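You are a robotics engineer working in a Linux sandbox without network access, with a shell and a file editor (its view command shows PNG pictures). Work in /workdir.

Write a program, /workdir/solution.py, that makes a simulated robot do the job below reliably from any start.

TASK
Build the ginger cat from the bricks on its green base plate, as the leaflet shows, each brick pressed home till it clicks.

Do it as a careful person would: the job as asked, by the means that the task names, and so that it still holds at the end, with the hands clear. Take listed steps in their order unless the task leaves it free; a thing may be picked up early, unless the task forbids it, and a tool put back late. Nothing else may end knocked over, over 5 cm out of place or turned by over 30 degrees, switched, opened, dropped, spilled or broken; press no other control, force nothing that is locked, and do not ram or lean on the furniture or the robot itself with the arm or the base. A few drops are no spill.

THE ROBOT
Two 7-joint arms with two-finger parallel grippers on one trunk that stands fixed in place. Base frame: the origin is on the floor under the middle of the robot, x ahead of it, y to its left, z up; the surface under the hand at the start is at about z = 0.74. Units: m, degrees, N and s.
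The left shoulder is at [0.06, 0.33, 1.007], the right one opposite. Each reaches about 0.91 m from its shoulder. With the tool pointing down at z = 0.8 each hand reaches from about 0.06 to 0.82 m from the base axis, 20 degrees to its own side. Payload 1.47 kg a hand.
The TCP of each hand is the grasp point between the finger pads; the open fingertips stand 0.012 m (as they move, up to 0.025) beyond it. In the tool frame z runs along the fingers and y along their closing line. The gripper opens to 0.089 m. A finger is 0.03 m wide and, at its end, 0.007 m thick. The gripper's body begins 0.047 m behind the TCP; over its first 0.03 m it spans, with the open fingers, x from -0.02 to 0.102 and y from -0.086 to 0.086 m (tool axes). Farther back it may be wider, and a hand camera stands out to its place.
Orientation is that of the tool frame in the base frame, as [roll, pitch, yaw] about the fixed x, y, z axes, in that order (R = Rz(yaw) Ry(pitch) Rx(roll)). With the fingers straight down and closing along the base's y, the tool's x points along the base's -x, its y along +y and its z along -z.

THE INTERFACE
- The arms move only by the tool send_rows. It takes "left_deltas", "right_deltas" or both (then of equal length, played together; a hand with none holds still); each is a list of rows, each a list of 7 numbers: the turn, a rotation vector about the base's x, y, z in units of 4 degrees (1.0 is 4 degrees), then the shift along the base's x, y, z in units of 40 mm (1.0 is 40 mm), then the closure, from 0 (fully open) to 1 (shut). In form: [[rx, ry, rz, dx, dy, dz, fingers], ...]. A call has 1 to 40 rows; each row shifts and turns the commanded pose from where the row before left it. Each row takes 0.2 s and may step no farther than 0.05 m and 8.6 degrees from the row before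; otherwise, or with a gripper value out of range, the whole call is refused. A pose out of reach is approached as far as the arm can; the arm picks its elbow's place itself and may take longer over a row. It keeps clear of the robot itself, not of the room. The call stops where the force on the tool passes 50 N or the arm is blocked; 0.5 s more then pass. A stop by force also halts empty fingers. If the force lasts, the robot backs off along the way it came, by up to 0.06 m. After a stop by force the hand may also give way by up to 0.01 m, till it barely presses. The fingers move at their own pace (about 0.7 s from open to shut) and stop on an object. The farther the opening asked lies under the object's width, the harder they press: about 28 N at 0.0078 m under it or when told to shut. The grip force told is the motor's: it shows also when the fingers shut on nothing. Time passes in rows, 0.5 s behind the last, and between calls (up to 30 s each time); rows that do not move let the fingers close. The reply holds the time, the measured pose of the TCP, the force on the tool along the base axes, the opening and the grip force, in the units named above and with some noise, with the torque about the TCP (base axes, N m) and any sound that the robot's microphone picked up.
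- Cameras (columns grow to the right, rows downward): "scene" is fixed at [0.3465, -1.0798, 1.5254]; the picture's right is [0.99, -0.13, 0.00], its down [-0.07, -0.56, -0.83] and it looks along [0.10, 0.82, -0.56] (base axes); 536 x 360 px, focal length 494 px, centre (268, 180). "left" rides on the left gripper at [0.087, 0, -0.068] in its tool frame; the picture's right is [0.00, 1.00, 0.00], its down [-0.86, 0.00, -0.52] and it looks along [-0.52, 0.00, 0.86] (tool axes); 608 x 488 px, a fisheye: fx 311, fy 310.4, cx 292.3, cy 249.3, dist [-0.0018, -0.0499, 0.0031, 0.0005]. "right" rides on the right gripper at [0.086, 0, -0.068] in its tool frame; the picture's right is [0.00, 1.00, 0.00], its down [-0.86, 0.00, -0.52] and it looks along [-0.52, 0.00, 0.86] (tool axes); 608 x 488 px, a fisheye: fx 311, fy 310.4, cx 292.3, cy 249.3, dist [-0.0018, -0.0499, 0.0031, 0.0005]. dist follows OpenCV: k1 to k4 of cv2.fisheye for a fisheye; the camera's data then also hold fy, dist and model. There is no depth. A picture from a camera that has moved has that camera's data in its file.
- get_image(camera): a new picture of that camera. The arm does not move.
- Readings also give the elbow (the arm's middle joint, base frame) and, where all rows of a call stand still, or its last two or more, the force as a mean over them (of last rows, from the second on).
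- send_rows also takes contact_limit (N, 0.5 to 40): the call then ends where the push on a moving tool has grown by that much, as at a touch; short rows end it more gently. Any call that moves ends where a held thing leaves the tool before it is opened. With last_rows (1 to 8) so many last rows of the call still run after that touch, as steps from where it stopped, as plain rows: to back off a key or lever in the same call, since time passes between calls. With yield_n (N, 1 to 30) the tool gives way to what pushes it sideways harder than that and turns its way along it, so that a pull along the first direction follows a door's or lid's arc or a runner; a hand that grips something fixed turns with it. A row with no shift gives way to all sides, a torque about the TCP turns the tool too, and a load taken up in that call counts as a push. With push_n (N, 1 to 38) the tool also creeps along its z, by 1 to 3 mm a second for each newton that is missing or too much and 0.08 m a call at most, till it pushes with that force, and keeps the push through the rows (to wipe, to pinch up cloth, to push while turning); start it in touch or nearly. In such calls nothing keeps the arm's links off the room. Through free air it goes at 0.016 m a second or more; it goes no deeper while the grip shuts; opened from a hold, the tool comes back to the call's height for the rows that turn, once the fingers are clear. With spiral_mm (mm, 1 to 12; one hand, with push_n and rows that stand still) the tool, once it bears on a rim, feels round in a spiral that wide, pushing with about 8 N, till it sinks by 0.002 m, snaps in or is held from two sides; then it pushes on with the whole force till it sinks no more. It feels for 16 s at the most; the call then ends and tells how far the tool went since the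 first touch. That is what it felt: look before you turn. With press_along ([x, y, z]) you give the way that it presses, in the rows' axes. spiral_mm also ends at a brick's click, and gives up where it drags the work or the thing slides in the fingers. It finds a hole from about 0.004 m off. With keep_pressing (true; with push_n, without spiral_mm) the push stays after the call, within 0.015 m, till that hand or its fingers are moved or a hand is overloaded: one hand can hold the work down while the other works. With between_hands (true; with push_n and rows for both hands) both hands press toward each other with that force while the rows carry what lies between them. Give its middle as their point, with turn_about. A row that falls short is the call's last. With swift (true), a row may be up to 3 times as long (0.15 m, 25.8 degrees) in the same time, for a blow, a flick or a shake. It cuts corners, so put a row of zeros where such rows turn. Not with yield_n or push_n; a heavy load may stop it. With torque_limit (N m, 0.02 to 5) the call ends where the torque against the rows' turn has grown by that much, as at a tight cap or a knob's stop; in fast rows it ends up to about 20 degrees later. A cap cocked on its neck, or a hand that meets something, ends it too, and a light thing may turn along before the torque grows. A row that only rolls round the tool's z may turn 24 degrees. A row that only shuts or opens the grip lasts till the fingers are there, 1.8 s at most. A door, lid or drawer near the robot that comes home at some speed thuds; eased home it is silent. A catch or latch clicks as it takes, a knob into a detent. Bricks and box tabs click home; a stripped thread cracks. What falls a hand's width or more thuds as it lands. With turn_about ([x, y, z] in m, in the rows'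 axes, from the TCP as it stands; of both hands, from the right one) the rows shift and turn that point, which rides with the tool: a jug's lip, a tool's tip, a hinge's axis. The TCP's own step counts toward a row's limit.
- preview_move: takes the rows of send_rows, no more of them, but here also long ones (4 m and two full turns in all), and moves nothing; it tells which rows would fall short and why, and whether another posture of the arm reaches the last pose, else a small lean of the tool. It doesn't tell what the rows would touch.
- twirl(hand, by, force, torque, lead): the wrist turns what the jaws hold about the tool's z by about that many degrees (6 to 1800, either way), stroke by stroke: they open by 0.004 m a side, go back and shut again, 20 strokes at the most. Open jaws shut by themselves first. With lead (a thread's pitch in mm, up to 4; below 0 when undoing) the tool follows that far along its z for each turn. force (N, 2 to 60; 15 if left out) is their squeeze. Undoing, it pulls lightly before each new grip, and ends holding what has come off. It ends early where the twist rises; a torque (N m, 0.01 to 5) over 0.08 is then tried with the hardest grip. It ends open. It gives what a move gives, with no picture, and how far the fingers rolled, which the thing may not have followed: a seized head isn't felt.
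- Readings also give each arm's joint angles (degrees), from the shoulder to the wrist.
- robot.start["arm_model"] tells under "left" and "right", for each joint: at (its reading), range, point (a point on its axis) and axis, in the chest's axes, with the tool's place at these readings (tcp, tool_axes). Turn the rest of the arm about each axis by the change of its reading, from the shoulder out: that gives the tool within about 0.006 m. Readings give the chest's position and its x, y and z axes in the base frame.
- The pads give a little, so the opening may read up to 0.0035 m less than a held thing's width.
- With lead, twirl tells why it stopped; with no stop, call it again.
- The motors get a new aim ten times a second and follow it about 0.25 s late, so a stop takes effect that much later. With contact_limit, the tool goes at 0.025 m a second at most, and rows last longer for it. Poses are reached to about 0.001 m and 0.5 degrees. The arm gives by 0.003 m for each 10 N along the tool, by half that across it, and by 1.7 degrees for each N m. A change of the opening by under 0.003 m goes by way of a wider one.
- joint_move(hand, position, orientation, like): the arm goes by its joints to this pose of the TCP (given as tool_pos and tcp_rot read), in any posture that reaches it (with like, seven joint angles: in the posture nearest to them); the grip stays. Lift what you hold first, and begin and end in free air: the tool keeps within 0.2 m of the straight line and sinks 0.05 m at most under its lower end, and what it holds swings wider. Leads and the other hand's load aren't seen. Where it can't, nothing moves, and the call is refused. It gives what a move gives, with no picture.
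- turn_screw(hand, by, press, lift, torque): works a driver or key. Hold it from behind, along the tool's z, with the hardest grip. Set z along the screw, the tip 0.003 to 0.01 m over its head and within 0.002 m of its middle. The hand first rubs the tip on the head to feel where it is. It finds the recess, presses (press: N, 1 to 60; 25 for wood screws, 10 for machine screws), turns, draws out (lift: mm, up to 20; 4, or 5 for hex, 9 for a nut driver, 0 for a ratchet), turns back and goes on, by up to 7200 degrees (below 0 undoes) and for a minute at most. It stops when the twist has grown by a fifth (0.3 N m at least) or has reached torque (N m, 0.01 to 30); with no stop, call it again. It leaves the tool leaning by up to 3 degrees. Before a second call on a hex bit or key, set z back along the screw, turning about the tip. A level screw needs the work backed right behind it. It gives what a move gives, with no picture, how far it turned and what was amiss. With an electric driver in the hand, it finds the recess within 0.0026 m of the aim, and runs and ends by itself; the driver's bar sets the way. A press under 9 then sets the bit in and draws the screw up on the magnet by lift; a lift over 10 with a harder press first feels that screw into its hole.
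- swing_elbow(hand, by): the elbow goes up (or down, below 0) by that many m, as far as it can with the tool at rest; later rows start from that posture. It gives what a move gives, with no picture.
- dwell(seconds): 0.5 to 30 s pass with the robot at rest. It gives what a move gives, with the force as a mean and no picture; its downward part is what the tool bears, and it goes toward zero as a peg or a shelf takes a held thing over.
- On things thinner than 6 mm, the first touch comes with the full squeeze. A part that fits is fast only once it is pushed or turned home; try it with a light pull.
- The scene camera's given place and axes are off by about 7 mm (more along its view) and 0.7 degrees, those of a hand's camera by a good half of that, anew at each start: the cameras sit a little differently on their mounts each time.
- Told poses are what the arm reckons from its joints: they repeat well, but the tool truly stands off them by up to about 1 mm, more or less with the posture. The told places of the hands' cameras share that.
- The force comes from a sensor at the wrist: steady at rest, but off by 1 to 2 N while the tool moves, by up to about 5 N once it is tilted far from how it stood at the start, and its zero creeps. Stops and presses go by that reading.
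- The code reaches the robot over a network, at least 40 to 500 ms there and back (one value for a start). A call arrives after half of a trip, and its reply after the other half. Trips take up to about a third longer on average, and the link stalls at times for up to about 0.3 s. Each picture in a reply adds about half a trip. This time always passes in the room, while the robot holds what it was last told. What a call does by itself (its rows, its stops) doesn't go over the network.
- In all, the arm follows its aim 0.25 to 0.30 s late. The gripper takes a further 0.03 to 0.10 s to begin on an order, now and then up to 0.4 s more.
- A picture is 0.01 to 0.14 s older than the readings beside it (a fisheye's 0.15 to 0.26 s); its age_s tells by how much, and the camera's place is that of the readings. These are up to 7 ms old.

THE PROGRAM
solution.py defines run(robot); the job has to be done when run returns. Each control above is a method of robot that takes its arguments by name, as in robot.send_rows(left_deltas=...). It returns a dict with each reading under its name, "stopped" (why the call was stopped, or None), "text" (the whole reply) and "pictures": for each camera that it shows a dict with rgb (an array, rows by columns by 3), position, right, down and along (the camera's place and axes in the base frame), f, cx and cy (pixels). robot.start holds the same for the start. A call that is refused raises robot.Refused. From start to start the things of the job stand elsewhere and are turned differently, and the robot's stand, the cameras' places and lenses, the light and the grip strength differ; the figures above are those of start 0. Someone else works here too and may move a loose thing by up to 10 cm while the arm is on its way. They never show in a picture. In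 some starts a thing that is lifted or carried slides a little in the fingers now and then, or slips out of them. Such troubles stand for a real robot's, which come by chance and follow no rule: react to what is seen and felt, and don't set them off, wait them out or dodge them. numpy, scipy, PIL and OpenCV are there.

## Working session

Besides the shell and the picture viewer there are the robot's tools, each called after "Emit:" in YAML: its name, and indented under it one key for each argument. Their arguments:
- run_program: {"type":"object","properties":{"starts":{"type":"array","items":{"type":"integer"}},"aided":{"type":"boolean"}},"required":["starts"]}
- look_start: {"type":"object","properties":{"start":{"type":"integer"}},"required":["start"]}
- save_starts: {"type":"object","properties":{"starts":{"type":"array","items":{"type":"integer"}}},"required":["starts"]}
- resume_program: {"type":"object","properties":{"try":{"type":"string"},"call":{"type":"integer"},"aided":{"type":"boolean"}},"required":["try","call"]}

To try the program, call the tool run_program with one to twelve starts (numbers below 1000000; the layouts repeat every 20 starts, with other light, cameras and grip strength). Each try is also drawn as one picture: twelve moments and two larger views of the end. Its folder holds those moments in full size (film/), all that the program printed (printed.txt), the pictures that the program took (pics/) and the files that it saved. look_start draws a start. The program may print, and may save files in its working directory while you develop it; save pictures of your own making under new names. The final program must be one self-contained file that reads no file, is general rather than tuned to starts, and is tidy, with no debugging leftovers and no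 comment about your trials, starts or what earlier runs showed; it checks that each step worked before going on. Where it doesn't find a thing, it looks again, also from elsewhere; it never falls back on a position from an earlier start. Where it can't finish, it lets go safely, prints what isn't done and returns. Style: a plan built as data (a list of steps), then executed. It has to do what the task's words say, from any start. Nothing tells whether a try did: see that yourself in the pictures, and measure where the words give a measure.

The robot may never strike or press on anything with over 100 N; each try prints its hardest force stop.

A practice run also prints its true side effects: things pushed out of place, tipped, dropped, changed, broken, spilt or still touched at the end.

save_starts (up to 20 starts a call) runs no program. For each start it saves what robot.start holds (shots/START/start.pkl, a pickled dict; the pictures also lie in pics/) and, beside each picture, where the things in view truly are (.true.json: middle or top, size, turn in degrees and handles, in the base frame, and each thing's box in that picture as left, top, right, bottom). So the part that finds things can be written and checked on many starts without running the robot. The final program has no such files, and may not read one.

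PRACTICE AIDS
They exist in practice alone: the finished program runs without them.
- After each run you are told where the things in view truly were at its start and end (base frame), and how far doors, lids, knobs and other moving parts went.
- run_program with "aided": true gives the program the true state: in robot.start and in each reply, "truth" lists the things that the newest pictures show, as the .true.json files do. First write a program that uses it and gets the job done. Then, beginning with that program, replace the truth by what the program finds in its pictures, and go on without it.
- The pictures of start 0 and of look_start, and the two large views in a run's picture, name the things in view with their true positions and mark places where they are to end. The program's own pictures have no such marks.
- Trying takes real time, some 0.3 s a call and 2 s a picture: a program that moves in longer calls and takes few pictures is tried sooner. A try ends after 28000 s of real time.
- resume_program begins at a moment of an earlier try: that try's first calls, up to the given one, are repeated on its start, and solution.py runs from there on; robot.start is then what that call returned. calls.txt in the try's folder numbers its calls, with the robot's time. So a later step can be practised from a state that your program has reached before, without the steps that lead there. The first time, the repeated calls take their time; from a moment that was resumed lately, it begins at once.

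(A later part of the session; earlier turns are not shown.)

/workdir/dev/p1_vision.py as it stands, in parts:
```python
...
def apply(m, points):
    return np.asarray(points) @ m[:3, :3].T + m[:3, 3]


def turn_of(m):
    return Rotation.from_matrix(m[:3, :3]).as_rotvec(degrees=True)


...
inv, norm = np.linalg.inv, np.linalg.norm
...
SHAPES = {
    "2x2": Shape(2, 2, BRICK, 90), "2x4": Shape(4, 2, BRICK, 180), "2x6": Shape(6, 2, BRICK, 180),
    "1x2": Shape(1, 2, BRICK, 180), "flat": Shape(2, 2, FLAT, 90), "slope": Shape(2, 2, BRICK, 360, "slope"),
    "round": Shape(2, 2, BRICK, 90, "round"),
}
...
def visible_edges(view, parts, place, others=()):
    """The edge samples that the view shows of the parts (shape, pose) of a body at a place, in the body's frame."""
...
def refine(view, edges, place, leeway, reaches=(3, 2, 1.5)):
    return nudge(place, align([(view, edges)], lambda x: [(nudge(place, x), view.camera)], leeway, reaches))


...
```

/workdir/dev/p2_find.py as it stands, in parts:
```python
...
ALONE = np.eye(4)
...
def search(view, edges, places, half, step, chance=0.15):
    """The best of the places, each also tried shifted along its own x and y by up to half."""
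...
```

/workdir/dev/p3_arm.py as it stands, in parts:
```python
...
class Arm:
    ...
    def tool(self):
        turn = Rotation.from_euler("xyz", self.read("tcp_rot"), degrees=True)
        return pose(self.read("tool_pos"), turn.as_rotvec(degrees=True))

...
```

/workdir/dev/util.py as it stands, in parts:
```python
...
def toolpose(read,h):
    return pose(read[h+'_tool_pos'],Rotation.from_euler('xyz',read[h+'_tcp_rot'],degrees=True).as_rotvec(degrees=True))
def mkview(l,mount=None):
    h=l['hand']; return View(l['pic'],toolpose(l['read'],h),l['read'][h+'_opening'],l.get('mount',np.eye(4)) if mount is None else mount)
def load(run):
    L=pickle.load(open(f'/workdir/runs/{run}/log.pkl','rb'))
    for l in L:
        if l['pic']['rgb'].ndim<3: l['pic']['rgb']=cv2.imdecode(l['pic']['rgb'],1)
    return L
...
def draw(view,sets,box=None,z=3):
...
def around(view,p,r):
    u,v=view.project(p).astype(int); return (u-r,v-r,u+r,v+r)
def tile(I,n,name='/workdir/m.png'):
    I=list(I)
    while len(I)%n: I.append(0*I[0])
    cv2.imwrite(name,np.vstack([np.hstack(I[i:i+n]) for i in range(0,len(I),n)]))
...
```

```bash
cd /workdir; sed -n 44,76p runs/010_start108/calls.txt | cut -c1-260; grep -n '!' runs/010_start108/trace.txt | cut -c1-220 | head; sed -n 71,135p runs/010_start108/trace.txt | cut -c1-170
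```

```text
44 122.6 s send_rows
45 122.7 s get_image
46 124.5 s send_rows
47 125.7 s send_rows
48 126.9 s send_rows
49 128.2 s send_rows
50 129.8 s send_rows
51 131.3 s send_rows
52 132.8 s send_rows
53 134.2 s send_rows
54 135.4 s send_rows
55 136.7 s send_rows
56 137.9 s send_rows
57 140.2 s send_rows
58 140.3 s get_image
59 142.2 s send_rows
60 142.3 s get_image
61 143.7 s send_rows
62 145.6 s send_rows
63 145.7 s get_image
64 147.4 s send_rows
65 148.6 s send_rows
66 149.9 s send_rows
67 151.1 s send_rows
68 152.5 s send_rows
69 154.0 s send_rows
70 155.4 s send_rows
71 156.9 s send_rows
72 158.3 s send_rows
73 159.6 s send_rows
74 160.8 s send_rows
75 163.1 s send_rows
76 163.2 s get_image
73:101/31    ! right (stopped in row 9 (right hand): the force on the tool changed by as much as was asked; the commanded pose now lies on the row's line, as far along as t) [0.371 0.181 0.777] [0.10 -0.20 1.00] 0.0315
85:124/36    ! right (stopped in row 4 (right hand): the force on the tool changed by as much as was asked; the commanded pose now lies on the row's line, as far along as t) [0.373 0.183 0.801] [0.10 -0.10 0.70] 0.0315
88:128/37    ! right (stopped in row 4 (right hand): the force on the tool changed by as much as was asked; the commanded pose now lies on the row's line, as far along as t) [0.373 0.183 0.801] [0.20 -0.40 0.60] 0.0315
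91:132/38    ! right (stopped in row 4 (right hand): the force on the tool changed by as much as was asked; the commanded pose now lies on the row's line, as far along as t) [0.373 0.184 0.801] [0.300 -0.300 0.800] 0.031
94:136/39    ! right (stopped in row 3 (right hand): the force on the tool changed by as much as was asked; the commanded pose now lies on the row's line, as far along as t) [0.374 0.185 0.801] [0.20 -0.10 0.60] 0.0315
103:156/42    ! left (heard: click stopped in row 2 (left hand): the force on the tool changed by as much as was asked; the commanded pose now lies on the row's line, as far along as th) [0.374 0.185 0.801] [0.40 -0.30 0
106:160/43    ! left (stopped in row 3 (left hand): the force on the tool changed by as much as was asked; the commanded pose now lies on the row's line, as far along as th) [0.373 0.185 0.800] [0.20 -0.30 0.50] 0.0315
109:164/44    ! left (stopped in row 3 (left hand): the force on the tool changed by as much as was asked; the commanded pose now lies on the row's line, as far along as th) [0.375 0.185 0.800] [0.30 0.10 1.20] 0.0315
112:168/45    ! left (stopped in row 3 (left hand): the force on the tool changed by as much as was asked; the commanded pose now lies on the row's line, as far along as th) [0.375 0.185 0.800] [0.50 -0.40 1.00] 0.0315
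115:172/46    ! left (stopped in row 3 (left hand): the force on the tool changed by as much as was asked; the commanded pose now lies on the row's line, as far along as th) [0.377 0.185 0.800] [0.10 -0.20 1.50] 0.0315
99/31 held [0.42 -0.01 -0.00] [-0.00 0.01 0.10] 0.613 free [0.31 0.02 0.10] [-0.01 0.09 0.04] 0.612
99/31 put down right (white 2x2) [0.37 0.18] -135
101/31    ! right (stopped in row 9 (right hand): the force on the tool changed by as much as was asked; the commanded pose now lies on the row's line, as far along as t)
105/31 way 1.63 left (white 2x2) [0.294 0.160 0.750] twist 279 127 lean -7.02e-15 0
107/32 dropped from the map (white 2x2) [0.370 0.180 0.750] ()
107/32 == white 2x2 of panel 2
109/32 way 1.73 right (white 2x2) [0.488 -0.110 0.750] twist 226 145 lean 7.02e-15 0
111/33 close-up [0.07 0.10 -0.30] -0.436 0.647 room 0.0244
115/33 gripped 0.0315 27.9 [0.00 0.00 0.50] [-0.21 -0.07 -0.31] [-0.10 0.10 -0.17]
118/34 held [-0.44 -0.10 -0.00] [0.00 -0.03 0.38] 0.477 free [1.07 -0.27 -1.12] [0.02 -1.15 -0.01] 0.541
118/34 plate (0.0021) ([365.18 -68.66 739.98] -114 [0.00 -0.00])
120/35 plate (0.00788 0.424) ([393.96 203.77 739.50] -136 [-0.01 -0.00])
122/36 held [0.44 0.05 0.01] [-0.00 -0.01 0.20] 0.607 free [-0.14 0.23 0.73] [-0.02 -0.15 0.25] 0.611
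122/36 plate (0.619) ([394.42 204.14 739.98] -136 [-0.15 -0.04])
124/36    ! right (stopped in row 4 (right hand): the force on the tool changed by as much as was asked; the commanded pose now lies on the row's line, as far along as t)
126/37 held [-0.28 0.24 0.01] [-0.00 -0.00 0.13] 0.598 free [-0.66 0.35 0.47] [-0.03 -0.05 0.13] 0.592
126/37 plate (0.61) ([394.85 204.56 739.66] -136 [-0.15 -0.02])
128/37    ! right (stopped in row 4 (right hand): the force on the tool changed by as much as was asked; the commanded pose now lies on the row's line, as far along as t)
130/38 held [0.11 0.05 0.01] [-0.00 -0.01 -0.10] 0.597 free [-0.30 0.18 0.53] [-0.00 -0.10 -0.10] 0.594
130/38 plate (0.614) ([395.55 205.74 739.87] -136 [-0.16 -0.04])
132/38    ! right (stopped in row 4 (right hand): the force on the tool changed by as much as was asked; the commanded pose now lies on the row's line, as far along as t)
134/39 held [0.11 -0.45 0.00] [-0.00 -0.01 0.03] 0.584 free [-0.36 -0.29 0.63] [-0.00 -0.14 0.06] 0.574
134/39 plate (0.611) ([396.17 206.88 739.65] -136 [-0.16 -0.02])
136/39    ! right (stopped in row 3 (right hand): the force on the tool changed by as much as was asked; the commanded pose now lies on the row's line, as far along as t)
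136/39 == white 2x2 of panel 2
139/40 held [0.11 0.26 -0.00] [-0.00 -0.01 0.09] 0.615 free [0.12 0.25 0.09] [-0.04 -0.22 0.07] 0.618
139/40 put down right (white 2x2) [0.43 -0.04] -135
145/40 way 1.74 left (white 2x2) [0.430 -0.040 0.750] twist 270 249 lean 7.02e-15 0
147/41 close-up [1.05 0.30 -0.27] -0.295 0.602 room 0.0412
151/41 gripped 0.0315 27.8 [0.20 -0.20 0.50] [-0.53 -0.38 0.33] [-0.10 0.10 0.11]
154/42 held [0.35 0.91 -0.01] [-0.00 -0.02 0.37] 0.519 free [1.19 0.84 -0.77] [-0.03 -0.47 0.18] 0.542
154/42 plate (0.614) ([396.77 206.76 739.84] -136 [-0.17 0.03])
156/42    ! left (heard: click stopped in row 2 (left hand): the force on the tool changed by as much as was asked; the commanded pose now lies on the row's line, as far 
158/43 held [0.45 0.00 -0.01] [-0.00 -0.02 0.09] 0.531 free [1.12 -0.08 -0.66] [-0.03 -0.27 -0.05] 0.547
158/43 plate (0.618) ([396.82 206.55 739.76] -136 [-0.16 -0.01])
160/43    ! left (stopped in row 3 (left hand): the force on the tool changed by as much as was asked; the commanded pose now lies on the row's line, as far along as th) 
162/44 held [-0.45 -0.17 -0.01] [-0.00 -0.02 0.15] 0.496 free [0.91 -0.60 -1.59] [0.00 -0.12 -0.02] 0.549
162/44 plate (0.614) ([396.94 206.68 739.68] -136 [-0.17 0.00])
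164/44    ! left (stopped in row 3 (left hand): the force on the tool changed by as much as was asked; the commanded pose now lies on the row's line, as far along as th) 
166/45 held [0.11 -0.02 0.00] [-0.00 0.00 -0.03] 0.55 free [-0.41 0.21 0.72] [-0.02 -0.20 -0.01] 0.529
166/45 plate (0.624) ([397.29 206.29 739.82] -136 [-0.19 0.00])
168/45    ! left (stopped in row 3 (left hand): the force on the tool changed by as much as was asked; the commanded pose now lies on the row's line, as far along as th) 
170/46 held [-0.06 -0.07 -0.00] [0.00 0.00 0.01] 0.54 free [-0.53 0.15 0.63] [-0.01 -0.16 0.07] 0.533
170/46 plate (0.619) ([397.60 206.20 739.99] -136 [-0.17 0.00])
172/46    ! left (stopped in row 3 (left hand): the force on the tool changed by as much as was asked; the commanded pose now lies on the row's line, as far along as th) 
172/46 == white 2x2 of panel 2
175/47 held [0.22 0.25 -0.01] [-0.00 -0.00 0.14] 0.597 free [0.36 0.24 -0.14] [-0.04 -0.06 0.14] 0.596
175/47 put down left (white 2x2) [0.43 -0.06] -135
180/47 way 1.77 left (white 2x2) [0.430 -0.060 0.750] twist 271 249 lean 7.02e-15 0
182/48 close-up [1.81 2.40 -0.14] -0.858 0.577 room 0.0525
186/48 gripped 0.0315 27.9 [0.30 -0.20 0.50] [-0.64 0.21 0.56] [0.30 0.10 -0.16]
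189/49 held [0.61 0.72 -0.02] [0.00 -0.02 0.16] 0.521 free [2.19 0.32 -1.89] [-0.02 -0.01 -0.04] 0.587
189/49 plate (0.614) ([398.00 205.78 739.84] -136 [-0.18 0.00])
191/49    ! left (stopped in row 3 (left hand): the force on the tool changed by as much as was asked; the commanded pose now lies on the row's line, as far along as th) 
193/50 held [-0.15 0.14 0.00] [-0.00 0.00 -0.01] 0.582 free [-0.41 0.21 0.37] [-0.02 -0.10 0.04] 0.578
193/50 plate (0.618) ([398.34 205.43 739.81] -136 [-0.20 -0.02])
195/50    ! left (stopped in row 3 (left hand): the force on the tool changed by as much as was asked; the commanded pose now lies on the row's line, as far along as th) 
197/51 held [0.04 -0.10 0.00] [-0.00 0.01 0.02] 0.58 free [-0.31 -0.01 0.42] [-0.01 0.03 -0.00] 0.583
197/51 plate (0.618) ([398.76 205.14 739.85] -136 [-0.20 0.01])
199/51    ! left (stopped in row 4 (left hand): the force on the tool changed by as much as was asked; the commanded pose now lies on the row's line, as far along as th) 
201/52 held [-0.05 0.22 0.01] [-0.00 0.01 -0.08] 0.586 free [-0.45 0.33 0.48] [-0.02 0.02 0.01] 0.583
201/52 plate (0.616) ([399.07 204.97 739.80] -136 [-0.20 0.01])
203/52    ! left (stopped in row 4 (left hand): the force on the tool changed by as much as was asked; the commanded pose now lies on the row's line, as far along as th) 
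205/53 held [0.12 -0.25 0.00] [-0.00 0.02 -0.05] 0.581 free [-0.34 -0.08 0.58] [-0.01 0.00 0.09] 0.576
205/53 plate (0.628) ([399.79 204.40 739.85] -136 [-0.19 0.02])
```

```bash
cd /workdir/dev
python - <<'E'
from util import *
L=load('010_start108')
print({k:v for k,v in L[15]['pic'].items() if k!='rgb'})
R=[l for l in L if l['hand']=='right']
C=[inv(toolpose(l['read'],'right'))@mkview(l).told for l in R[:22]]
for c in C: d=c@inv(C[0]);print(d[:3,3]*1000,turn_of(d))
E
cat > ../solution.py <<'E'
import numpy as np, pickle
def run(robot):
    out=[]
    def send(rows,tag):
        r=robot.send_rows(right_deltas=rows); out.append((tag,np.sum(rows,0)[:6],r['right_tool_pos'],r['right_tcp_rot'],r['right_joint angles'])); return r
    Z=[[0]*7]
    r=robot.joint_move(hand='left',position=[.35,.47,1.0],orientation=[180,0,-90],like=[-29,-35,0,140,0,75,-120]);print(r['left_joint angles'],r['left_tool_pos'])
    for p,yaw in (((.37,-.09,.85),72),((.52,0,.85),90),((.66,-.02,.85),60)):
        r=robot.joint_move(hand='right',position=[p[0],p[1],.93],orientation=[180,0,yaw],like=[35,-20,0,120,0,50,-60]);print(r['right_joint angles'],r['right_tool_pos'])
        r=send([[0,0,0,0,0,-.5,0]]*4+Z,'go');print(r['right_joint angles'])
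        send(Z*2,'wait');send(Z*10,'wait')
        for ax in (3,4):
            for s in [1]*6+[-1]*8:
                row=[0]*7;row[ax]=s*.3/40;send([row]+Z,'xy'[ax-3])
        for k in range(4): send([[0,0,0,0,0,-1.5/40,0]]+Z,'z')
        for s in [1]*5+[-1]*6: send([[0,0,0,0,s*.3/40,-1/40,0]]+Z,'yz')
        for s in [1]*5+[-1]*7: send([[s*.1/4,0,0,0,0,0,0]]+Z,'rx')
    pickle.dump(out,open('steps.pkl','wb'))
E
```

```text
{'position': array([ 0.391, -0.016,  0.875]), 'right': array([ 0.948, -0.319, -0.002]), 'down': array([-0.272, -0.811,  0.518]), 'along': array([-0.167, -0.491, -0.855]), 'f': 311.0, 'cx': 292.3, 'cy': 249.3, 'fy': 310.4, 'dist': array([-0.002, -0.05 ,  0.003,  0.001]), 'model': 'fisheye', 'age_s': 0.223}
[ 0. -0.  0.] [-0.  0. -0.]
[-0.125  0.197  0.096] [ 0.075 -0.037  0.019]
[0.036 0.285 0.102] [0.057 0.    0.009]
[0.282 0.143 0.157] [-0.135 -0.062  0.036]
[0.005 0.237 0.526] [-0.063 -0.014  0.055]
[-0.357  0.185  0.347] [ 0.08  -0.069 -0.016]
[-0.103  0.878 -0.319] [ 0.048 -0.213 -0.035]
[-0.336  0.509 -0.249] [ 0.086 -0.165  0.022]
[ 0.077 -0.237  0.039] [ 0.061 -0.074  0.035]
[-0.487  0.125 -0.014] [0.08  0.001 0.046]
[-0.293  0.159  0.065] [-0.011 -0.052  0.013]
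[-0.394  0.426  0.304] [ 0.075 -0.059  0.014]
[0.025 0.308 0.32 ] [ 0.014 -0.08  -0.036]
[-0.032 -0.074  0.222] [ 0.087 -0.018 -0.018]
[0.016 0.088 0.007] [ 0.061 -0.063 -0.027]
[-0.23   0.165  0.452] [ 0.036 -0.032  0.052]
[-0.02   0.127  0.216] [-0.031  0.012 -0.005]
[0.064 0.035 0.135] [0.046 0.023 0.044]
[-0.146 -0.095  0.121] [0.068 0.014 0.046]
[-0.212  0.272  0.149] [ 0.07  -0.001  0.047]
[-0.406  0.309  0.294] [ 0.05  -0.038 -0.032]
[-0.23  0.15 -0.03] [-0.015 -0.02  -0.047]
```

Emit:
run_program:
  starts: [8]
  aided: true

```text
start 8: the program ran to its end; ended at 235 s after 178 calls; force stops 0; side effects: cat leaflet is still touched; picture: runs/011_start8/film.png
truly, at the start (base frame, m): green base plate middle [0.375, -0.067, 0.745], turned -108.0 degrees; white two-by-two brick middle [0.228, -0.147, 0.752], turned 99.0 degrees; white two-by-two brick middle [0.489, -0.11, 0.752], turned 70.0 degrees; orange two-by-two brick middle [0.428, 0.383, 0.752], turned 97.0 degrees; orange two-by-two brick middle [0.44, -0.201, 0.752], turned -151.0 degrees; orange two-by-six brick middle [0.333, 0.093, 0.752], turned 168.0 degrees; orange two-by-two brick middle [0.417, -0.34, 0.752], turned -18.0 degrees; brown two-by-two brick middle [0.464, 0.047, 0.752], turned 40.0 degrees; white two-by-two brick middle [0.295, 0.16, 0.752], turned 153.0 degrees; orange two-by-two brick middle [0.267, -0.224, 0.752], turned 62.0 degrees; red two-by-two building plate middle [0.325, 0.339, 0.745], turned 101.0 degrees; brown two-by-two brick middle [0.506, 0.231, 0.752], turned -125.0 degrees; white two-by-four brick middle [0.25, -0.034, 0.752], turned -106.0 degrees; light green one-by-two brick middle [0.554, 0.307, 0.752], turned -84.0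 degrees; orange two-by-two brick middle [0.69, 0.165, 0.752], turned -35.0 degrees; light green one-by-two brick middle [0.593, 0.074, 0.752], turned 123.0 degrees
truly, at the end (base frame, m): green base plate middle [0.375, -0.067, 0.745], turned -108.0 degrees; white two-by-two brick middle [0.228, -0.147, 0.752], turned 99.0 degrees; white two-by-two brick middle [0.489, -0.11, 0.752], turned 70.0 degrees; orange two-by-two brick middle [0.428, 0.383, 0.752], turned 97.0 degrees; orange two-by-two brick middle [0.44, -0.201, 0.752], turned -151.0 degrees; orange two-by-six brick middle [0.333, 0.093, 0.752], turned 168.0 degrees; orange two-by-two brick middle [0.417, -0.34, 0.752], turned -18.0 degrees; brown two-by-two brick middle [0.464, 0.047, 0.752], turned 40.0 degrees; white two-by-two brick middle [0.295, 0.16, 0.752], turned 153.0 degrees; orange two-by-two brick middle [0.267, -0.224, 0.752], turned 62.0 degrees; red two-by-two building plate middle [0.325, 0.339, 0.745], turned 101.0 degrees; brown two-by-two brick middle [0.506, 0.231, 0.752], turned -125.0 degrees; white two-by-four brick middle [0.25, -0.034, 0.752], turned -106.0 degrees; light green one-by-two brick middle [0.554, 0.307, 0.752], turned -84.0 degrees; orange two-by-two brick middle [0.69, 0.165, 0.752], turned -35.0 degrees; light green one-by-two brick middle [0.593, 0.074, 0.752], turned 123.0 degrees
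[-25.9, -30.3, 0.0, 139.6, 0.1, 70.8, -116.0] [0.3496, 0.4701, 0.9997]
[17.3, -13.0, 19.7, 136.3, 5.1, 56.3, -38.4] [0.3694, -0.0901, 0.9297]
[17.1, -4.1, 20.8, 142.6, 2.1, 41.5, -35.9]
[34.6, 20.1, 1.2, 97.0, -0.3, 62.9, -54.1] [0.5198, 0.0003, 0.9302]
[34.1, 25.4, 1.7, 103.1, -0.8, 51.5, -53.8]
[27.6, 46.5, -0.6, 55.4, 0.5, 78.2, -32.8] [0.6601, -0.0199, 0.9295]
[27.5, 48.4, -0.3, 65.1, 0.2, 66.4, -32.6]
```

```bash
cd /workdir/dev; python - <<'E'
from util import *
O=pickle.load(open('/workdir/runs/011_start8/steps.pkl','rb'))
rows=[]
for tag,d,p,r,j in O:
    R=Rotation.from_euler('xyz',r,degrees=True)
    if tag=='go': c=np.zeros(6);p0=np.array(p);R0=R;rows.append([]);d=0*d
    c=c+d*np.array([4,4,4,40,40,40])
    m=(np.array(p)-p0)*1000;a=(R*R0.inv()).as_rotvec(degrees=True)
    rows[-1].append((f"{tag:4s} {c[3]:4.1f} {c[4]:4.1f} {c[5]:5.1f} r{c[0]:4.1f}",f"{m[0]:4.1f} {m[1]:4.1f} {m[2]:5.1f} r{a[0]:4.1f} {a[1]:4.1f} {a[2]:4.1f}"))
for r in zip(*rows): print(r[0][0],'|',' | '.join(x[1] for x in r))
print(repr(load('010_start108')[15]['pic']['right'].tolist()),load('010_start108')[15]['pic']['position'].tolist())
E
```

```text
go    0.0  0.0   0.0 r 0.0 |  0.0  0.0   0.0 r 0.0  0.0  0.0 |  0.0  0.0   0.0 r 0.0  0.0  0.0 |  0.0  0.0   0.0 r 0.0  0.0  0.0
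wait  0.0  0.0   0.0 r 0.0 |  0.1 -0.1   0.3 r 0.0  0.0 -0.1 |  0.2  0.0   0.4 r-0.0 -0.1 -0.0 | -0.1  0.0   0.0 r 0.0  0.0  0.0
wait  0.0  0.0   0.0 r 0.0 |  0.1 -0.1   0.3 r 0.0  0.0  0.0 |  0.2  0.0   0.4 r-0.0 -0.1 -0.0 |  0.0 -0.1   0.0 r 0.0 -0.0  0.1
x     0.3  0.0   0.0 r 0.0 |  0.1 -0.1   0.3 r 0.0  0.0 -0.1 |  0.2  0.0   0.4 r-0.0 -0.1 -0.0 |  0.0 -0.1   0.0 r 0.0 -0.0  0.1
x     0.6  0.0   0.0 r 0.0 |  1.2 -0.5   0.3 r 0.0  0.0 -0.1 |  1.3  0.6   0.4 r-0.0 -0.1 -0.0 |  0.0 -0.1   0.0 r 0.0 -0.0  0.1
x     0.9  0.0   0.0 r 0.0 |  1.1 -0.4   0.4 r 0.0  0.0 -0.0 |  1.3  0.6   0.5 r-0.0 -0.1 -0.0 |  0.9 -0.4   0.2 r 0.1  0.1  0.1
x     1.2  0.0   0.0 r 0.0 |  1.1 -0.4   0.3 r 0.0  0.0 -0.1 |  1.3  0.6   0.5 r-0.0 -0.1 -0.0 |  0.9 -0.4   0.2 r 0.1  0.1  0.1
x     1.5  0.0   0.0 r 0.0 |  1.1 -0.4   0.4 r 0.0  0.0 -0.0 |  2.3  0.6   0.3 r-0.0 -0.1 -0.0 |  1.0 -0.4   0.2 r 0.1  0.1  0.1
x     1.8  0.0   0.0 r 0.0 |  2.4  0.3   0.4 r 0.0  0.0 -0.1 |  2.2  0.7   0.3 r-0.0 -0.1 -0.0 |  1.8 -0.5   0.0 r 0.0  0.0  0.0
x     1.5  0.0   0.0 r 0.0 |  2.4  0.3   0.5 r 0.0  0.0 -0.1 |  2.2  0.7   0.3 r-0.0 -0.1 -0.0 |  1.6 -0.4   0.1 r 0.1  0.1  0.0
x     1.2  0.0   0.0 r 0.0 |  1.0 -0.3   0.3 r 0.0  0.0 -0.0 |  2.2  0.7   0.3 r-0.0 -0.1 -0.0 |  1.6 -0.4   0.2 r 0.1  0.1  0.0
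x     0.9  0.0   0.0 r 0.0 |  1.0 -0.3   0.2 r 0.0  0.0 -0.1 |  1.2  0.8   0.3 r-0.0 -0.1 -0.0 |  0.9 -0.3   0.3 r 0.1  0.1  0.0
x     0.6  0.0   0.0 r 0.0 |  1.0 -0.3   0.2 r 0.0  0.0 -0.1 |  1.3  0.8   0.3 r-0.0 -0.1 -0.0 |  0.8 -0.2   0.2 r 0.1  0.1  0.1
x     0.3  0.0   0.0 r 0.0 |  0.0  0.2   0.6 r 0.0  0.0  0.0 |  1.3  0.8   0.3 r-0.0 -0.1 -0.0 |  0.8 -0.2   0.2 r 0.1  0.1  0.1
x    -0.0  0.0   0.0 r 0.0 |  0.1  0.1   0.5 r 0.0  0.0 -0.1 |  0.0  0.0   0.3 r-0.0 -0.1 -0.0 |  0.8 -0.2   0.2 r 0.1  0.1  0.1
x    -0.3  0.0   0.0 r 0.0 |  0.1  0.1   0.6 r 0.0  0.0 -0.0 |  0.1  0.0   0.4 r-0.0 -0.1 -0.0 | -0.2  0.1   0.3 r 0.1  0.1  0.1
x    -0.6  0.0   0.0 r 0.0 |  0.1  0.1   0.5 r 0.0  0.0 -0.0 |  0.1  0.1   0.4 r-0.0 -0.1 -0.0 | -0.4 -0.8   0.3 r 0.1  0.1  0.0
y    -0.6  0.3   0.0 r 0.0 | -1.0  0.4   0.6 r 0.0  0.0 -0.0 |  0.1  0.1   0.4 r-0.0 -0.1 -0.0 | -0.4  0.1   0.0 r-0.0  0.1  0.1
y    -0.6  0.6   0.0 r 0.0 | -1.0  0.3   0.5 r 0.0  0.0 -0.0 |  0.2  1.3   0.5 r-0.0 -0.1 -0.0 | -0.3  0.0   0.1 r 0.1  0.1  0.1
y    -0.6  0.9   0.0 r 0.0 | -0.6  1.2   0.2 r 0.0  0.0 -0.0 |  0.2  1.2   0.5 r-0.0 -0.1 -0.0 | -0.3  0.0   0.1 r 0.1  0.1  0.1
y    -0.6  1.2   0.0 r 0.0 | -0.5  1.1   0.3 r 0.0  0.0 -0.1 | -0.6  1.5   0.2 r-0.0 -0.1 -0.0 | -0.3  0.0   0.1 r 0.1  0.1  0.1
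y    -0.6  1.5   0.0 r 0.0 | -0.5  1.1   0.3 r 0.0  0.0 -0.1 | -0.2  2.5   0.5 r-0.0 -0.1 -0.0 | -1.0  1.4   0.4 r 0.1  0.1  0.1
y    -0.6  1.8   0.0 r 0.0 | -0.5  1.1   0.3 r 0.0  0.0 -0.1 | -0.2  2.4   0.4 r-0.0 -0.1 -0.0 | -1.0  1.3   0.4 r 0.1  0.1  0.1
y    -0.6  1.5   0.0 r 0.0 | -0.5  1.1   0.3 r 0.0  0.0 -0.1 | -0.2  2.4   0.4 r-0.0 -0.1 -0.0 | -1.0  1.3   0.4 r 0.1  0.1  0.1
y    -0.6  1.2   0.0 r 0.0 | -0.5  1.1   0.3 r 0.0  0.0 -0.1 | -0.5  1.2   0.4 r-0.0 -0.1 -0.0 | -1.0  1.4   0.4 r 0.1  0.1  0.1
y    -0.6  0.9   0.0 r 0.0 | -0.5  1.1   0.3 r 0.0  0.0 -0.1 | -0.5  1.3   0.4 r-0.0 -0.1 -0.0 | -0.3  0.2   0.2 r 0.1  0.1  0.1
y    -0.6  0.6   0.0 r 0.0 | -0.5  1.1   0.3 r 0.0  0.0 -0.1 | -0.5  1.3   0.4 r-0.0 -0.1 -0.0 | -0.3  0.2   0.2 r 0.1  0.1  0.1
y    -0.6  0.3   0.0 r 0.0 | -0.7  0.3   0.5 r 0.0  0.0 -0.1 | -0.5  1.3   0.4 r-0.0 -0.1 -0.0 | -0.3  0.2   0.2 r 0.1  0.1  0.1
y    -0.6 -0.0   0.0 r 0.0 | -0.7  0.3   0.5 r 0.0  0.0 -0.1 |  0.0  0.2   0.3 r-0.0 -0.1 -0.0 | -0.6 -0.9   0.1 r 0.1  0.1  0.0
y    -0.6 -0.3   0.0 r 0.0 | -0.7  0.3   0.5 r 0.0  0.0 -0.1 |  0.0  0.2   0.3 r-0.0 -0.1 -0.0 | -0.6 -0.8   0.0 r 0.1  0.1  0.1
y    -0.6 -0.6   0.0 r 0.0 | -0.2 -1.0   0.4 r 0.0  0.0 -0.1 |  0.0  0.2   0.3 r-0.0 -0.1 -0.0 | -0.6 -0.8   0.1 r 0.1  0.1  0.1
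z    -0.6 -0.6  -1.5 r 0.0 | -0.4 -0.9  -0.9 r 0.0  0.0  0.0 |  0.0  0.1  -0.8 r 0.0  0.0  0.0 | -0.6 -0.8  -2.3 r-0.0  0.1  0.1
z    -0.6 -0.6  -3.0 r 0.0 | -1.1 -0.4  -2.9 r 0.0  0.0  0.0 | -0.2 -0.8  -2.9 r 0.0  0.0  0.0 | -0.6 -0.7  -2.8 r 0.1  0.1  0.0
z    -0.6 -0.6  -4.5 r 0.0 | -0.9 -0.6  -3.7 r 0.0  0.0  0.0 | -0.2 -0.7  -3.6 r-0.0 -0.1 -0.0 | -0.8 -0.7  -3.8 r 0.0  0.0  0.0
z    -0.6 -0.6  -6.0 r 0.0 | -1.0 -0.6  -4.9 r 0.0  0.0  0.0 |  0.1 -0.6  -5.6 r-0.0 -0.1 -0.0 | -0.8 -0.8  -5.4 r 0.0  0.0  0.0
yz   -0.6 -0.3  -7.0 r 0.0 | -0.8 -0.6  -5.9 r 0.0  0.0 -0.1 |  0.4  0.4  -6.6 r-0.0 -0.1 -0.0 | -0.8 -0.7  -6.6 r-0.1 -0.1 -0.0
yz   -0.6 -0.0  -8.0 r 0.0 | -0.7 -0.3  -7.1 r 0.0  0.0 -0.1 | -0.8  0.7  -7.7 r-0.0 -0.1 -0.0 | -0.9 -0.7  -7.0 r 0.0  0.0  0.0
yz   -0.6  0.3  -9.0 r 0.0 | -0.5 -0.2  -7.9 r 0.0  0.0  0.0 | -0.6  0.8  -8.7 r-0.0 -0.1 -0.0 | -0.7 -0.1  -8.6 r 0.0  0.0  0.0
yz   -0.6  0.6 -10.0 r 0.0 | -0.3  0.7  -9.0 r 0.0  0.0  0.0 | -0.6  0.7  -9.7 r-0.0 -0.1 -0.0 | -0.9 -0.3  -9.7 r-0.1 -0.1 -0.0
yz   -0.6  0.9 -11.0 r 0.0 | -0.1  0.6 -10.0 r 0.0  0.0  0.0 | -0.3  1.5 -10.7 r-0.0 -0.1 -0.0 | -0.7  0.4 -10.4 r 0.0  0.0  0.0
yz   -0.6  0.6 -12.0 r 0.0 | -0.3  0.6 -11.1 r 0.0  0.0  0.0 | -0.6  0.7 -11.6 r-0.0 -0.1 -0.0 | -0.7  0.5 -11.7 r-0.1 -0.1 -0.0
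yz   -0.6  0.3 -13.0 r 0.0 | -0.4  0.5 -12.0 r 0.0  0.0 -0.1 | -0.6  0.7 -12.6 r 0.0  0.0  0.0 | -0.6 -0.4 -12.6 r 0.0  0.0  0.0
yz   -0.6 -0.0 -14.0 r 0.0 | -0.3 -0.3 -13.3 r 0.0  0.0 -0.1 |  0.2  0.4 -13.6 r-0.0 -0.1 -0.0 | -0.4 -0.5 -12.9 r 0.0  0.0  0.0
yz   -0.6 -0.3 -15.0 r 0.0 | -0.5 -0.2 -14.1 r 0.0  0.0 -0.1 |  0.1  0.5 -14.6 r 0.0  0.0  0.0 | -0.9 -0.4 -14.6 r 0.0  0.0  0.0
yz   -0.6 -0.6 -16.0 r 0.0 | -0.7 -0.2 -15.0 r 0.0  0.0 -0.0 | -0.1 -0.6 -15.7 r-0.0 -0.1 -0.0 | -1.1 -1.0 -16.1 r 0.0 -0.0  0.1
yz   -0.6 -0.9 -17.0 r 0.0 | -0.5 -0.5 -16.0 r 0.0  0.0 -0.1 | -0.1 -0.5 -16.7 r 0.0  0.0  0.0 | -0.7 -1.0 -16.2 r 0.0  0.0  0.0
rx   -0.6 -0.9 -17.0 r 0.1 | -0.5 -0.5 -15.9 r 0.0  0.0 -0.0 |  0.0 -0.5 -16.6 r-0.0 -0.1 -0.0 | -0.7 -1.0 -16.5 r 0.0  0.0  0.0
rx   -0.6 -0.9 -17.0 r 0.2 | -0.4 -0.6 -15.8 r 0.5 -0.2 -0.1 |  0.0 -0.5 -16.6 r-0.0 -0.1 -0.0 | -0.7 -1.0 -16.5 r 0.0  0.0  0.0
rx   -0.6 -0.9 -17.0 r 0.3 | -0.5 -0.6 -15.9 r 0.5 -0.2 -0.1 |  0.0 -0.5 -16.6 r-0.0 -0.1 -0.0 | -0.7 -1.0 -16.5 r 0.0  0.0  0.0
rx   -0.6 -0.9 -17.0 r 0.4 | -0.5 -0.6 -15.9 r 0.5 -0.2 -0.1 |  0.0 -0.5 -16.6 r-0.0 -0.1 -0.0 | -0.7 -1.0 -16.5 r 0.0  0.0  0.0
rx   -0.6 -0.9 -17.0 r 0.5 | -0.5 -0.6 -15.9 r 0.5 -0.2 -0.1 |  0.0 -0.6 -16.5 r 0.5 -0.2 -0.0 | -0.8 -1.1 -16.8 r 0.5  0.1  0.0
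rx   -0.6 -0.9 -17.0 r 0.4 | -0.5 -0.6 -15.9 r 0.5 -0.2 -0.1 | -0.1 -0.6 -16.6 r 0.5 -0.2 -0.0 | -0.8 -1.1 -16.8 r 0.5  0.1  0.0
rx   -0.6 -0.9 -17.0 r 0.3 | -0.5 -0.6 -15.9 r 0.5 -0.2 -0.1 | -0.1 -0.6 -16.6 r 0.5 -0.2 -0.0 | -0.8 -1.1 -16.8 r 0.5  0.1  0.0
rx   -0.6 -0.9 -17.0 r 0.2 | -0.5 -0.6 -15.9 r 0.5 -0.2 -0.1 | -0.1 -0.5 -16.6 r-0.0 -0.1 -0.0 | -0.9 -0.9 -17.1 r 0.1  0.2 -0.1
rx   -0.6 -0.9 -17.0 r 0.1 | -0.5 -0.6 -15.9 r 0.5 -0.2 -0.1 |  0.0 -0.5 -16.6 r-0.0 -0.1 -0.0 | -0.9 -1.0 -17.1 r 0.1  0.2 -0.1
rx   -0.6 -0.9 -17.0 r 0.0 | -0.8 -0.8 -16.1 r 0.0  0.0 -0.0 |  0.0 -0.5 -16.6 r-0.0 -0.1 -0.0 | -0.9 -1.0 -17.1 r 0.1  0.2 -0.1
rx   -0.6 -0.9 -17.0 r-0.1 | -0.6 -0.9 -16.0 r 0.0  0.0 -0.1 |  0.0 -0.5 -16.6 r-0.0 -0.1 -0.0 | -0.9 -1.0 -17.1 r 0.1  0.2 -0.1
rx   -0.6 -0.9 -17.0 r-0.2 | -0.6 -0.9 -16.0 r 0.0  0.0 -0.1 |  0.0 -0.5 -16.6 r-0.0 -0.1 -0.0 | -0.9 -0.9 -17.1 r 0.1  0.2 -0.1
[0.9479, -0.3186, -0.002] [0.3907, -0.0162, 0.8746]
```

```bash
cd /workdir
cut -c1-170 runs/006_start9/printed.txt | head -90; grep -n "click" runs/00[2-5]*/printed.txt | cut -c1-220 | head -20
```

```text
===== white two-by-two brick 0 0 0
close [0.2834, -0.2224, 0.7711] [-179.8, 0.1, 97.2] F [0.0, 0.2, -0.1] [-0.04, 0.01, -0.01] o 0.0316 27.8 []
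   truth [([0.284, -0.222, 0.752], 97.0, 0)]
   truth [([0.284, -0.221, 0.82], 97.0, 0)]
near[ 0.4877 -0.0579  0.7845] [0.487, -0.0583, 0.7847] [-179.8, 0.0, 92.2] F [-0.2, 0.1, 0.0] [-0.01, -0.03, -0.01] o 0.0316 28.0 []
   truth [([0.487, -0.057, 0.765], 92.0, 0), ([0.454, -0.011, 0.745], -88.0, 0)]
step [0.4872, -0.058, 0.7835] [-179.8, -0.1, 92.2] F [0.2, 0.3, -0.5] [-0.05, 0.02, -0.01] o 0.0316 27.7 []
step [0.4872, -0.0581, 0.7823] [-179.8, -0.1, 92.2] F [-0.2, -0.1, -0.2] [0.0, -0.03, -0.01] o 0.0316 28.1 []
step [0.4872, -0.058, 0.7812] [-179.8, 0.0, 92.2] F [-0.1, 0.1, 0.1] [-0.05, 0.02, 0.0] o 0.0316 28.0 []
step [0.4873, -0.0579, 0.7809] [-179.8, -0.1, 92.2] F [-0.4, -0.3, 1.7] [-0.02, 0.0, 0.0] o 0.0316 27.5 []
step [0.4873, -0.0579, 0.7809] [-179.8, -0.1, 92.2] F [-0.5, -0.5, 2.6] [-0.01, 0.05, 0.0] o 0.0316 27.5 []
step [0.4875, -0.0579, 0.7807] [-179.8, -0.1, 92.2] F [-1.2, -0.8, 4.5] [-0.03, 0.03, 0.0] o 0.0316 27.3 []
step [0.4878, -0.0577, 0.7807] [-179.8, -0.1, 92.2] F [-1.5, -1.0, 6.2] [-0.03, 0.07, 0.0] o 0.0316 27.6 []
step [0.4879, -0.0576, 0.7806] [-179.9, -0.1, 92.2] F [-1.4, -1.6, 7.6] [-0.03, 0.01, 0.0] o 0.0316 28.1 []
step [0.488, -0.0575, 0.7804] [-179.9, -0.1, 92.2] F [-2.2, -2.2, 9.7] [-0.03, 0.04, 0.01] o 0.0316 27.6 []
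step [0.4881, -0.0575, 0.7802] [-179.9, -0.2, 92.2] F [-2.4, -1.2, 11.2] [-0.04, 0.11, 0.01] o 0.0316 27.9 []
step [0.4882, -0.0574, 0.778] [-179.9, -0.2, 92.2] F [-1.8, -0.7, 9.7] [-0.01, 0.09, 0.01] o 0.0316 28.1 []
step [0.4883, -0.0574, 0.7776] [-179.9, -0.2, 92.2] F [-2.4, -0.8, 10.8] [-0.07, 0.07, 0.0] o 0.0316 27.5 ['heard: click']
step [0.4883, -0.0573, 0.7776] [-179.9, -0.2, 92.2] F [-2.8, -1.3, 11.6] [-0.02, 0.06, 0.0] o 0.0316 28.5 []
step [0.4884, -0.0573, 0.7776] [-179.9, -0.2, 92.2] F [-3.5, -1.7, 13.8] [-0.06, 0.12, 0.0] o 0.0316 28.2 []
press [0.4901, -0.0562, 0.7753] [-179.9, -0.4, 92.2] F [-0.2, 0.0, 1.4] [-0.08, -0.02, -0.01] o 0.0316 27.8 ['stopped in row 14 (right hand): the force on the tool change
seat 0.7775
   truth [([0.49, -0.055, 0.758], 92.0, 0), ([0.456, -0.009, 0.745], -88.0, 0)]
relax [0.4912, -0.056, 0.783] [179.9, -0.5, 92.2] F [-0.1, -0.1, -0.6] [-0.01, -0.02, -0.01] o 0.0316 28.4 []
open [0.4913, -0.056, 0.783] [179.9, -0.5, 92.2] F [-0.2, 0.2, -0.1] [-0.03, -0.02, -0.01] o 0.0483 0.0 []
   truth [([0.491, -0.056, 0.758], 92.0, 0), ([0.458, -0.009, 0.745], -88.0, 0)]
===== white two-by-two brick 1 0 0
close [0.5978, -0.1689, 0.7716] [-179.9, -0.1, 49.1] F [-0.2, 0.0, 0.2] [0.0, -0.02, 0.0] o 0.032 27.7 []
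   truth [([0.598, -0.168, 0.752], 50.0, 0)]
   truth [([0.597, -0.169, 0.82], 50.0, 0)]
near[ 0.4277 -0.0591  0.785 ] [0.4279, -0.0593, 0.7854] [-179.7, 0.1, 91.8] F [-0.2, 0.0, -0.2] [0.0, -0.02, 0.0] o 0.0316 27.9 []
   truth [([0.428, -0.059, 0.766], 92.0, 0), ([0.458, -0.009, 0.745], -88.0, 0)]
press [0.4305, -0.0569, 0.7775] [-180.0, -0.4, 91.8] F [-6.1, -5.1, 28.8] [-0.09, 0.23, 0.05] o 0.0316 27.9 ['heard: click']
seat 0.7779999999999999
   truth [([0.431, -0.056, 0.758], 92.0, 0), ([0.461, -0.007, 0.745], -88.0, 0)]
relax [0.4306, -0.0569, 0.7776] [-180.0, -0.4, 91.8] F [0.9, 0.3, 9.7] [0.02, 0.09, 0.03] o 0.0316 27.7 []
open [0.4306, -0.0568, 0.7776] [-180.0, -0.4, 91.8] F [0.2, 0.1, -0.1] [-0.02, 0.03, -0.01] o 0.0483 0.0 []
   truth [([0.431, -0.056, 0.758], 92.0, 0), ([0.461, -0.007, 0.745], -88.0, 0)]
===== orange two-by-two brick 0 1.5 0
close [0.3047, -0.0249, 0.771] [-179.7, 0.1, 94.0] F [-0.1, 0.0, 0.3] [-0.01, -0.01, 0.0] o 0.0316 28.0 []
   truth [([0.305, -0.025, 0.752], 94.0, 0)]
   truth [([0.305, -0.025, 0.822], 94.0, 0)]
near[ 0.495  -0.0218  0.7844] [0.495, -0.0222, 0.7841] [180.0, 0.2, 92.0] F [0.0, 0.0, 0.1] [0.01, 0.0, -0.01] o 0.0316 27.6 []
   truth [([0.495, -0.022, 0.765], 92.0, 0), ([0.461, -0.007, 0.745], -88.0, 0)]
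press [0.4992, -0.0199, 0.7794] [179.8, -0.5, 92.1] F [-7.4, -4.3, 30.4] [-0.16, 0.31, 0.02] o 0.0316 28.2 []
seat 0.7774
   truth [([0.499, -0.02, 0.762], 92.0, 0), ([0.465, -0.005, 0.745], -88.0, 0)]
relax [0.4992, -0.0198, 0.7794] [179.8, -0.5, 92.1] F [0.4, 0.6, 15.0] [-0.02, 0.18, -0.01] o 0.0316 27.5 []
open [0.499, -0.0199, 0.7794] [179.8, -0.5, 92.0] F [0.6, -0.2, 0.1] [0.03, 0.1, 0.0] o 0.0483 0.2 []
   truth [([0.499, -0.02, 0.762], 91.0, 0), ([0.464, -0.005, 0.745], -88.0, 0)]
===== orange two-by-two brick 2 0 0
close [0.4791, -0.1914, 0.7711] [-179.9, 0.1, 117.1] F [0.1, 0.0, -0.1] [0.0, 0.02, -0.01] o 0.0 22.4 []
   truth [([0.474, -0.248, 0.752], -66.0, 0)]
   truth [([0.474, -0.248, 0.752], -66.0, 0)]
near[ 0.4326 -0.0241  0.7845] [0.433, -0.0234, 0.7897] [179.9, 0.3, 91.8] F [-2.2, -1.0, 10.4] [-0.23, 0.1, -0.05] o 0.0 21.9 []
   truth [([0.474, -0.248, 0.752], -66.0, 0), ([0.465, -0.005, 0.745], -88.0, 0)]
step [0.433, -0.0233, 0.7897] [179.9, 0.3, 91.8] F [-3.2, -1.4, 13.5] [-0.28, 0.11, -0.06] o 0.0 22.4 []
step [0.4331, -0.0233, 0.7896] [179.9, 0.4, 91.7] F [-4.2, -2.0, 15.8] [-0.31, 0.12, -0.07] o 0.0 22.6 []
step [0.4333, -0.0232, 0.7896] [179.9, 0.4, 91.7] F [-4.9, -2.8, 17.8] [-0.31, 0.13, -0.07] o 0.0 22.3 []
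step [0.4338, -0.0229, 0.7895] [179.9, 0.5, 91.7] F [-5.4, -2.9, 20.2] [-0.38, 0.13, -0.08] o 0.0 21.8 []
step [0.4342, -0.0226, 0.7894] [179.9, 0.5, 91.7] F [-5.8, -3.3, 22.4] [-0.42, 0.17, -0.09] o 0.0 22.0 []
step [0.4345, -0.0225, 0.7894] [179.8, 0.5, 91.6] F [-5.5, -3.8, 24.2] [-0.47, 0.17, -0.08] o 0.0 22.3 []
step [0.4346, -0.0224, 0.7894] [179.8, 0.6, 91.6] F [-6.4, -4.3, 26.3] [-0.54, 0.17, -0.1] o 0.0 22.1 []
step [0.4347, -0.0223, 0.7894] [179.8, 0.5, 91.6] F [-6.7, -3.3, 28.0] [-0.55, 0.22, -0.13] o 0.0 22.2 []
step [0.4348, -0.0222, 0.7894] [179.8, 0.5, 91.6] F [-7.7, -3.8, 29.9] [-0.59, 0.2, -0.12] o 0.0 22.2 []
step [0.435, -0.0221, 0.7893] [179.8, 0.6, 91.6] F [-8.3, -4.5, 32.2] [-0.6, 0.23, -0.13] o 0.0 22.0 []
press [0.4349, -0.0222, 0.7896] [179.7, 0.6, 91.5] F [-0.7, -0.4, 3.0] [-0.1, 0.06, -0.02] o 0.0 22.8 ['stopped in row 4 (right hand): the force on the tool changed by as
seat 0.7775
   truth [([0.474, -0.248, 0.752], -66.0, 0), ([0.467, -0.004, 0.745], -88.0, 0)]
relax [0.4358, -0.0218, 0.7972] [179.7, 0.6, 91.5] F [0.4, 0.1, -0.3] [-0.01, 0.07, -0.01] o 0.0 22.4 []
open [0.4357, -0.022, 0.7971] [179.7, 0.6, 91.6] F [0.2, 0.1, -0.3] [-0.01, 0.04, -0.01] o 0.049 0.1 []
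   truth [([0.474, -0.248, 0.752], -66.0, 0), ([0.467, -0.004, 0.745], -88.0, 0)]
===== orange two-by-two brick 0 2.5 0
close [0.4717, -0.1103, 0.7716] [179.9, 0.0, 70.1] F [0.3, 0.2, -0.2] [-0.02, 0.04, -0.01] o 0.0316 27.0 []
   truth [([0.472, -0.11, 0.752], 70.0, 0)]
   truth [([0.472, -0.11, 0.819], 70.0, 0)]
near[0.5009 0.0132 0.785 ] [0.4997, 0.0143, 0.785] [-179.9, -0.1, 92.0] F [0.1, 0.2, 0.1] [-0.03, 0.01, 0.0] o 0.0316 27.7 []
   truth [([0.5, 0.015, 0.765], 92.0, 0), ([0.467, -0.004, 0.745], -88.0, 0)]
press [0.5038, 0.0166, 0.7823] [179.3, -0.7, 91.9] F [-7.5, -5.0, 31.7] [-0.12, 0.1, -0.03] o 0.0316 27.8 []
seat 0.7779999999999999
   truth [([0.504, 0.017, 0.762], 92.0, 0), ([0.469, -0.003, 0.745], -88.0, 0)]
relax [0.5037, 0.0166, 0.7824] [179.2, -0.8, 91.9] F [-1.7, -1.4, 17.0] [0.05, -0.14, 0.0] o 0.0316 27.8 []
open [0.5036, 0.0165, 0.7824] [179.2, -0.8, 91.9] F [0.1, 0.2, -0.1] [-0.04, 0.02, -0.01] o 0.0483 0.0 []
   truth [([0.504, 0.017, 0.762], 92.0, 1), ([0.469, -0.003, 0.745], -88.0, 0)]
===== brown two-by-two brick 0 0 4
close [0.4075, -0.241, 0.7712] [179.9, 0.1, 106.4] F [0.1, 0.2, 0.0] [-0.03, 0.03, -0.01] o 0.0316 28.1 []
   truth [([0.408, -0.241, 0.752], 16.0, 0)]
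   truth [([0.407, -0.241, 0.82], 16.0, 0)]
near[0.4365 0.0119 0.7846] [0.4361, 0.0117, 0.7845] [-179.8, 0.0, 96.4] F [0.1, 0.1, -0.1] [-0.02, 0.02, -0.01] o 0.0316 27.7 []
   truth [([0.436, 0.011, 0.765], 6.0, 0), ([0.469, -0.003, 0.745], -88.0, 0)]
runs/005_start9/printed.txt:46:press 163.2 [0.4559, -0.0092, 0.8212] [-179.5, -0.1, -87.5] F [-0.4, 0.1, 0.9] [0.06, -0.03, 0.02] o 0.0316 27.8 ['the left tool went since the first touch: [0.001, 0.0022, -0.0044]', 'hear
```

```bash
cd /workdir/dev; cat > t9.py <<'E'
from util import *
L=load('010_start108');I=[]
for i in (15,34,42,49):
    l=L[i];v=mkview(l);S=SHAPES['2x2'];g=v.tool@l['held']
    e=visible_edges(v,[(S,ALONE)],g)
    p=search(v,e,[g],(.004,.0008),.0008)
    a=refine(v,e,p,(.002,.001,.0001,.1,.2,1),(3,2,1.5,1.5))
    box=around(v,apply(a,S.middle),56)
    I+=[draw(v,[],box,4),draw(v,[(e,a)],box,4)]
tile(I,4)
E
python t9.py
```

```text
(no output)
```

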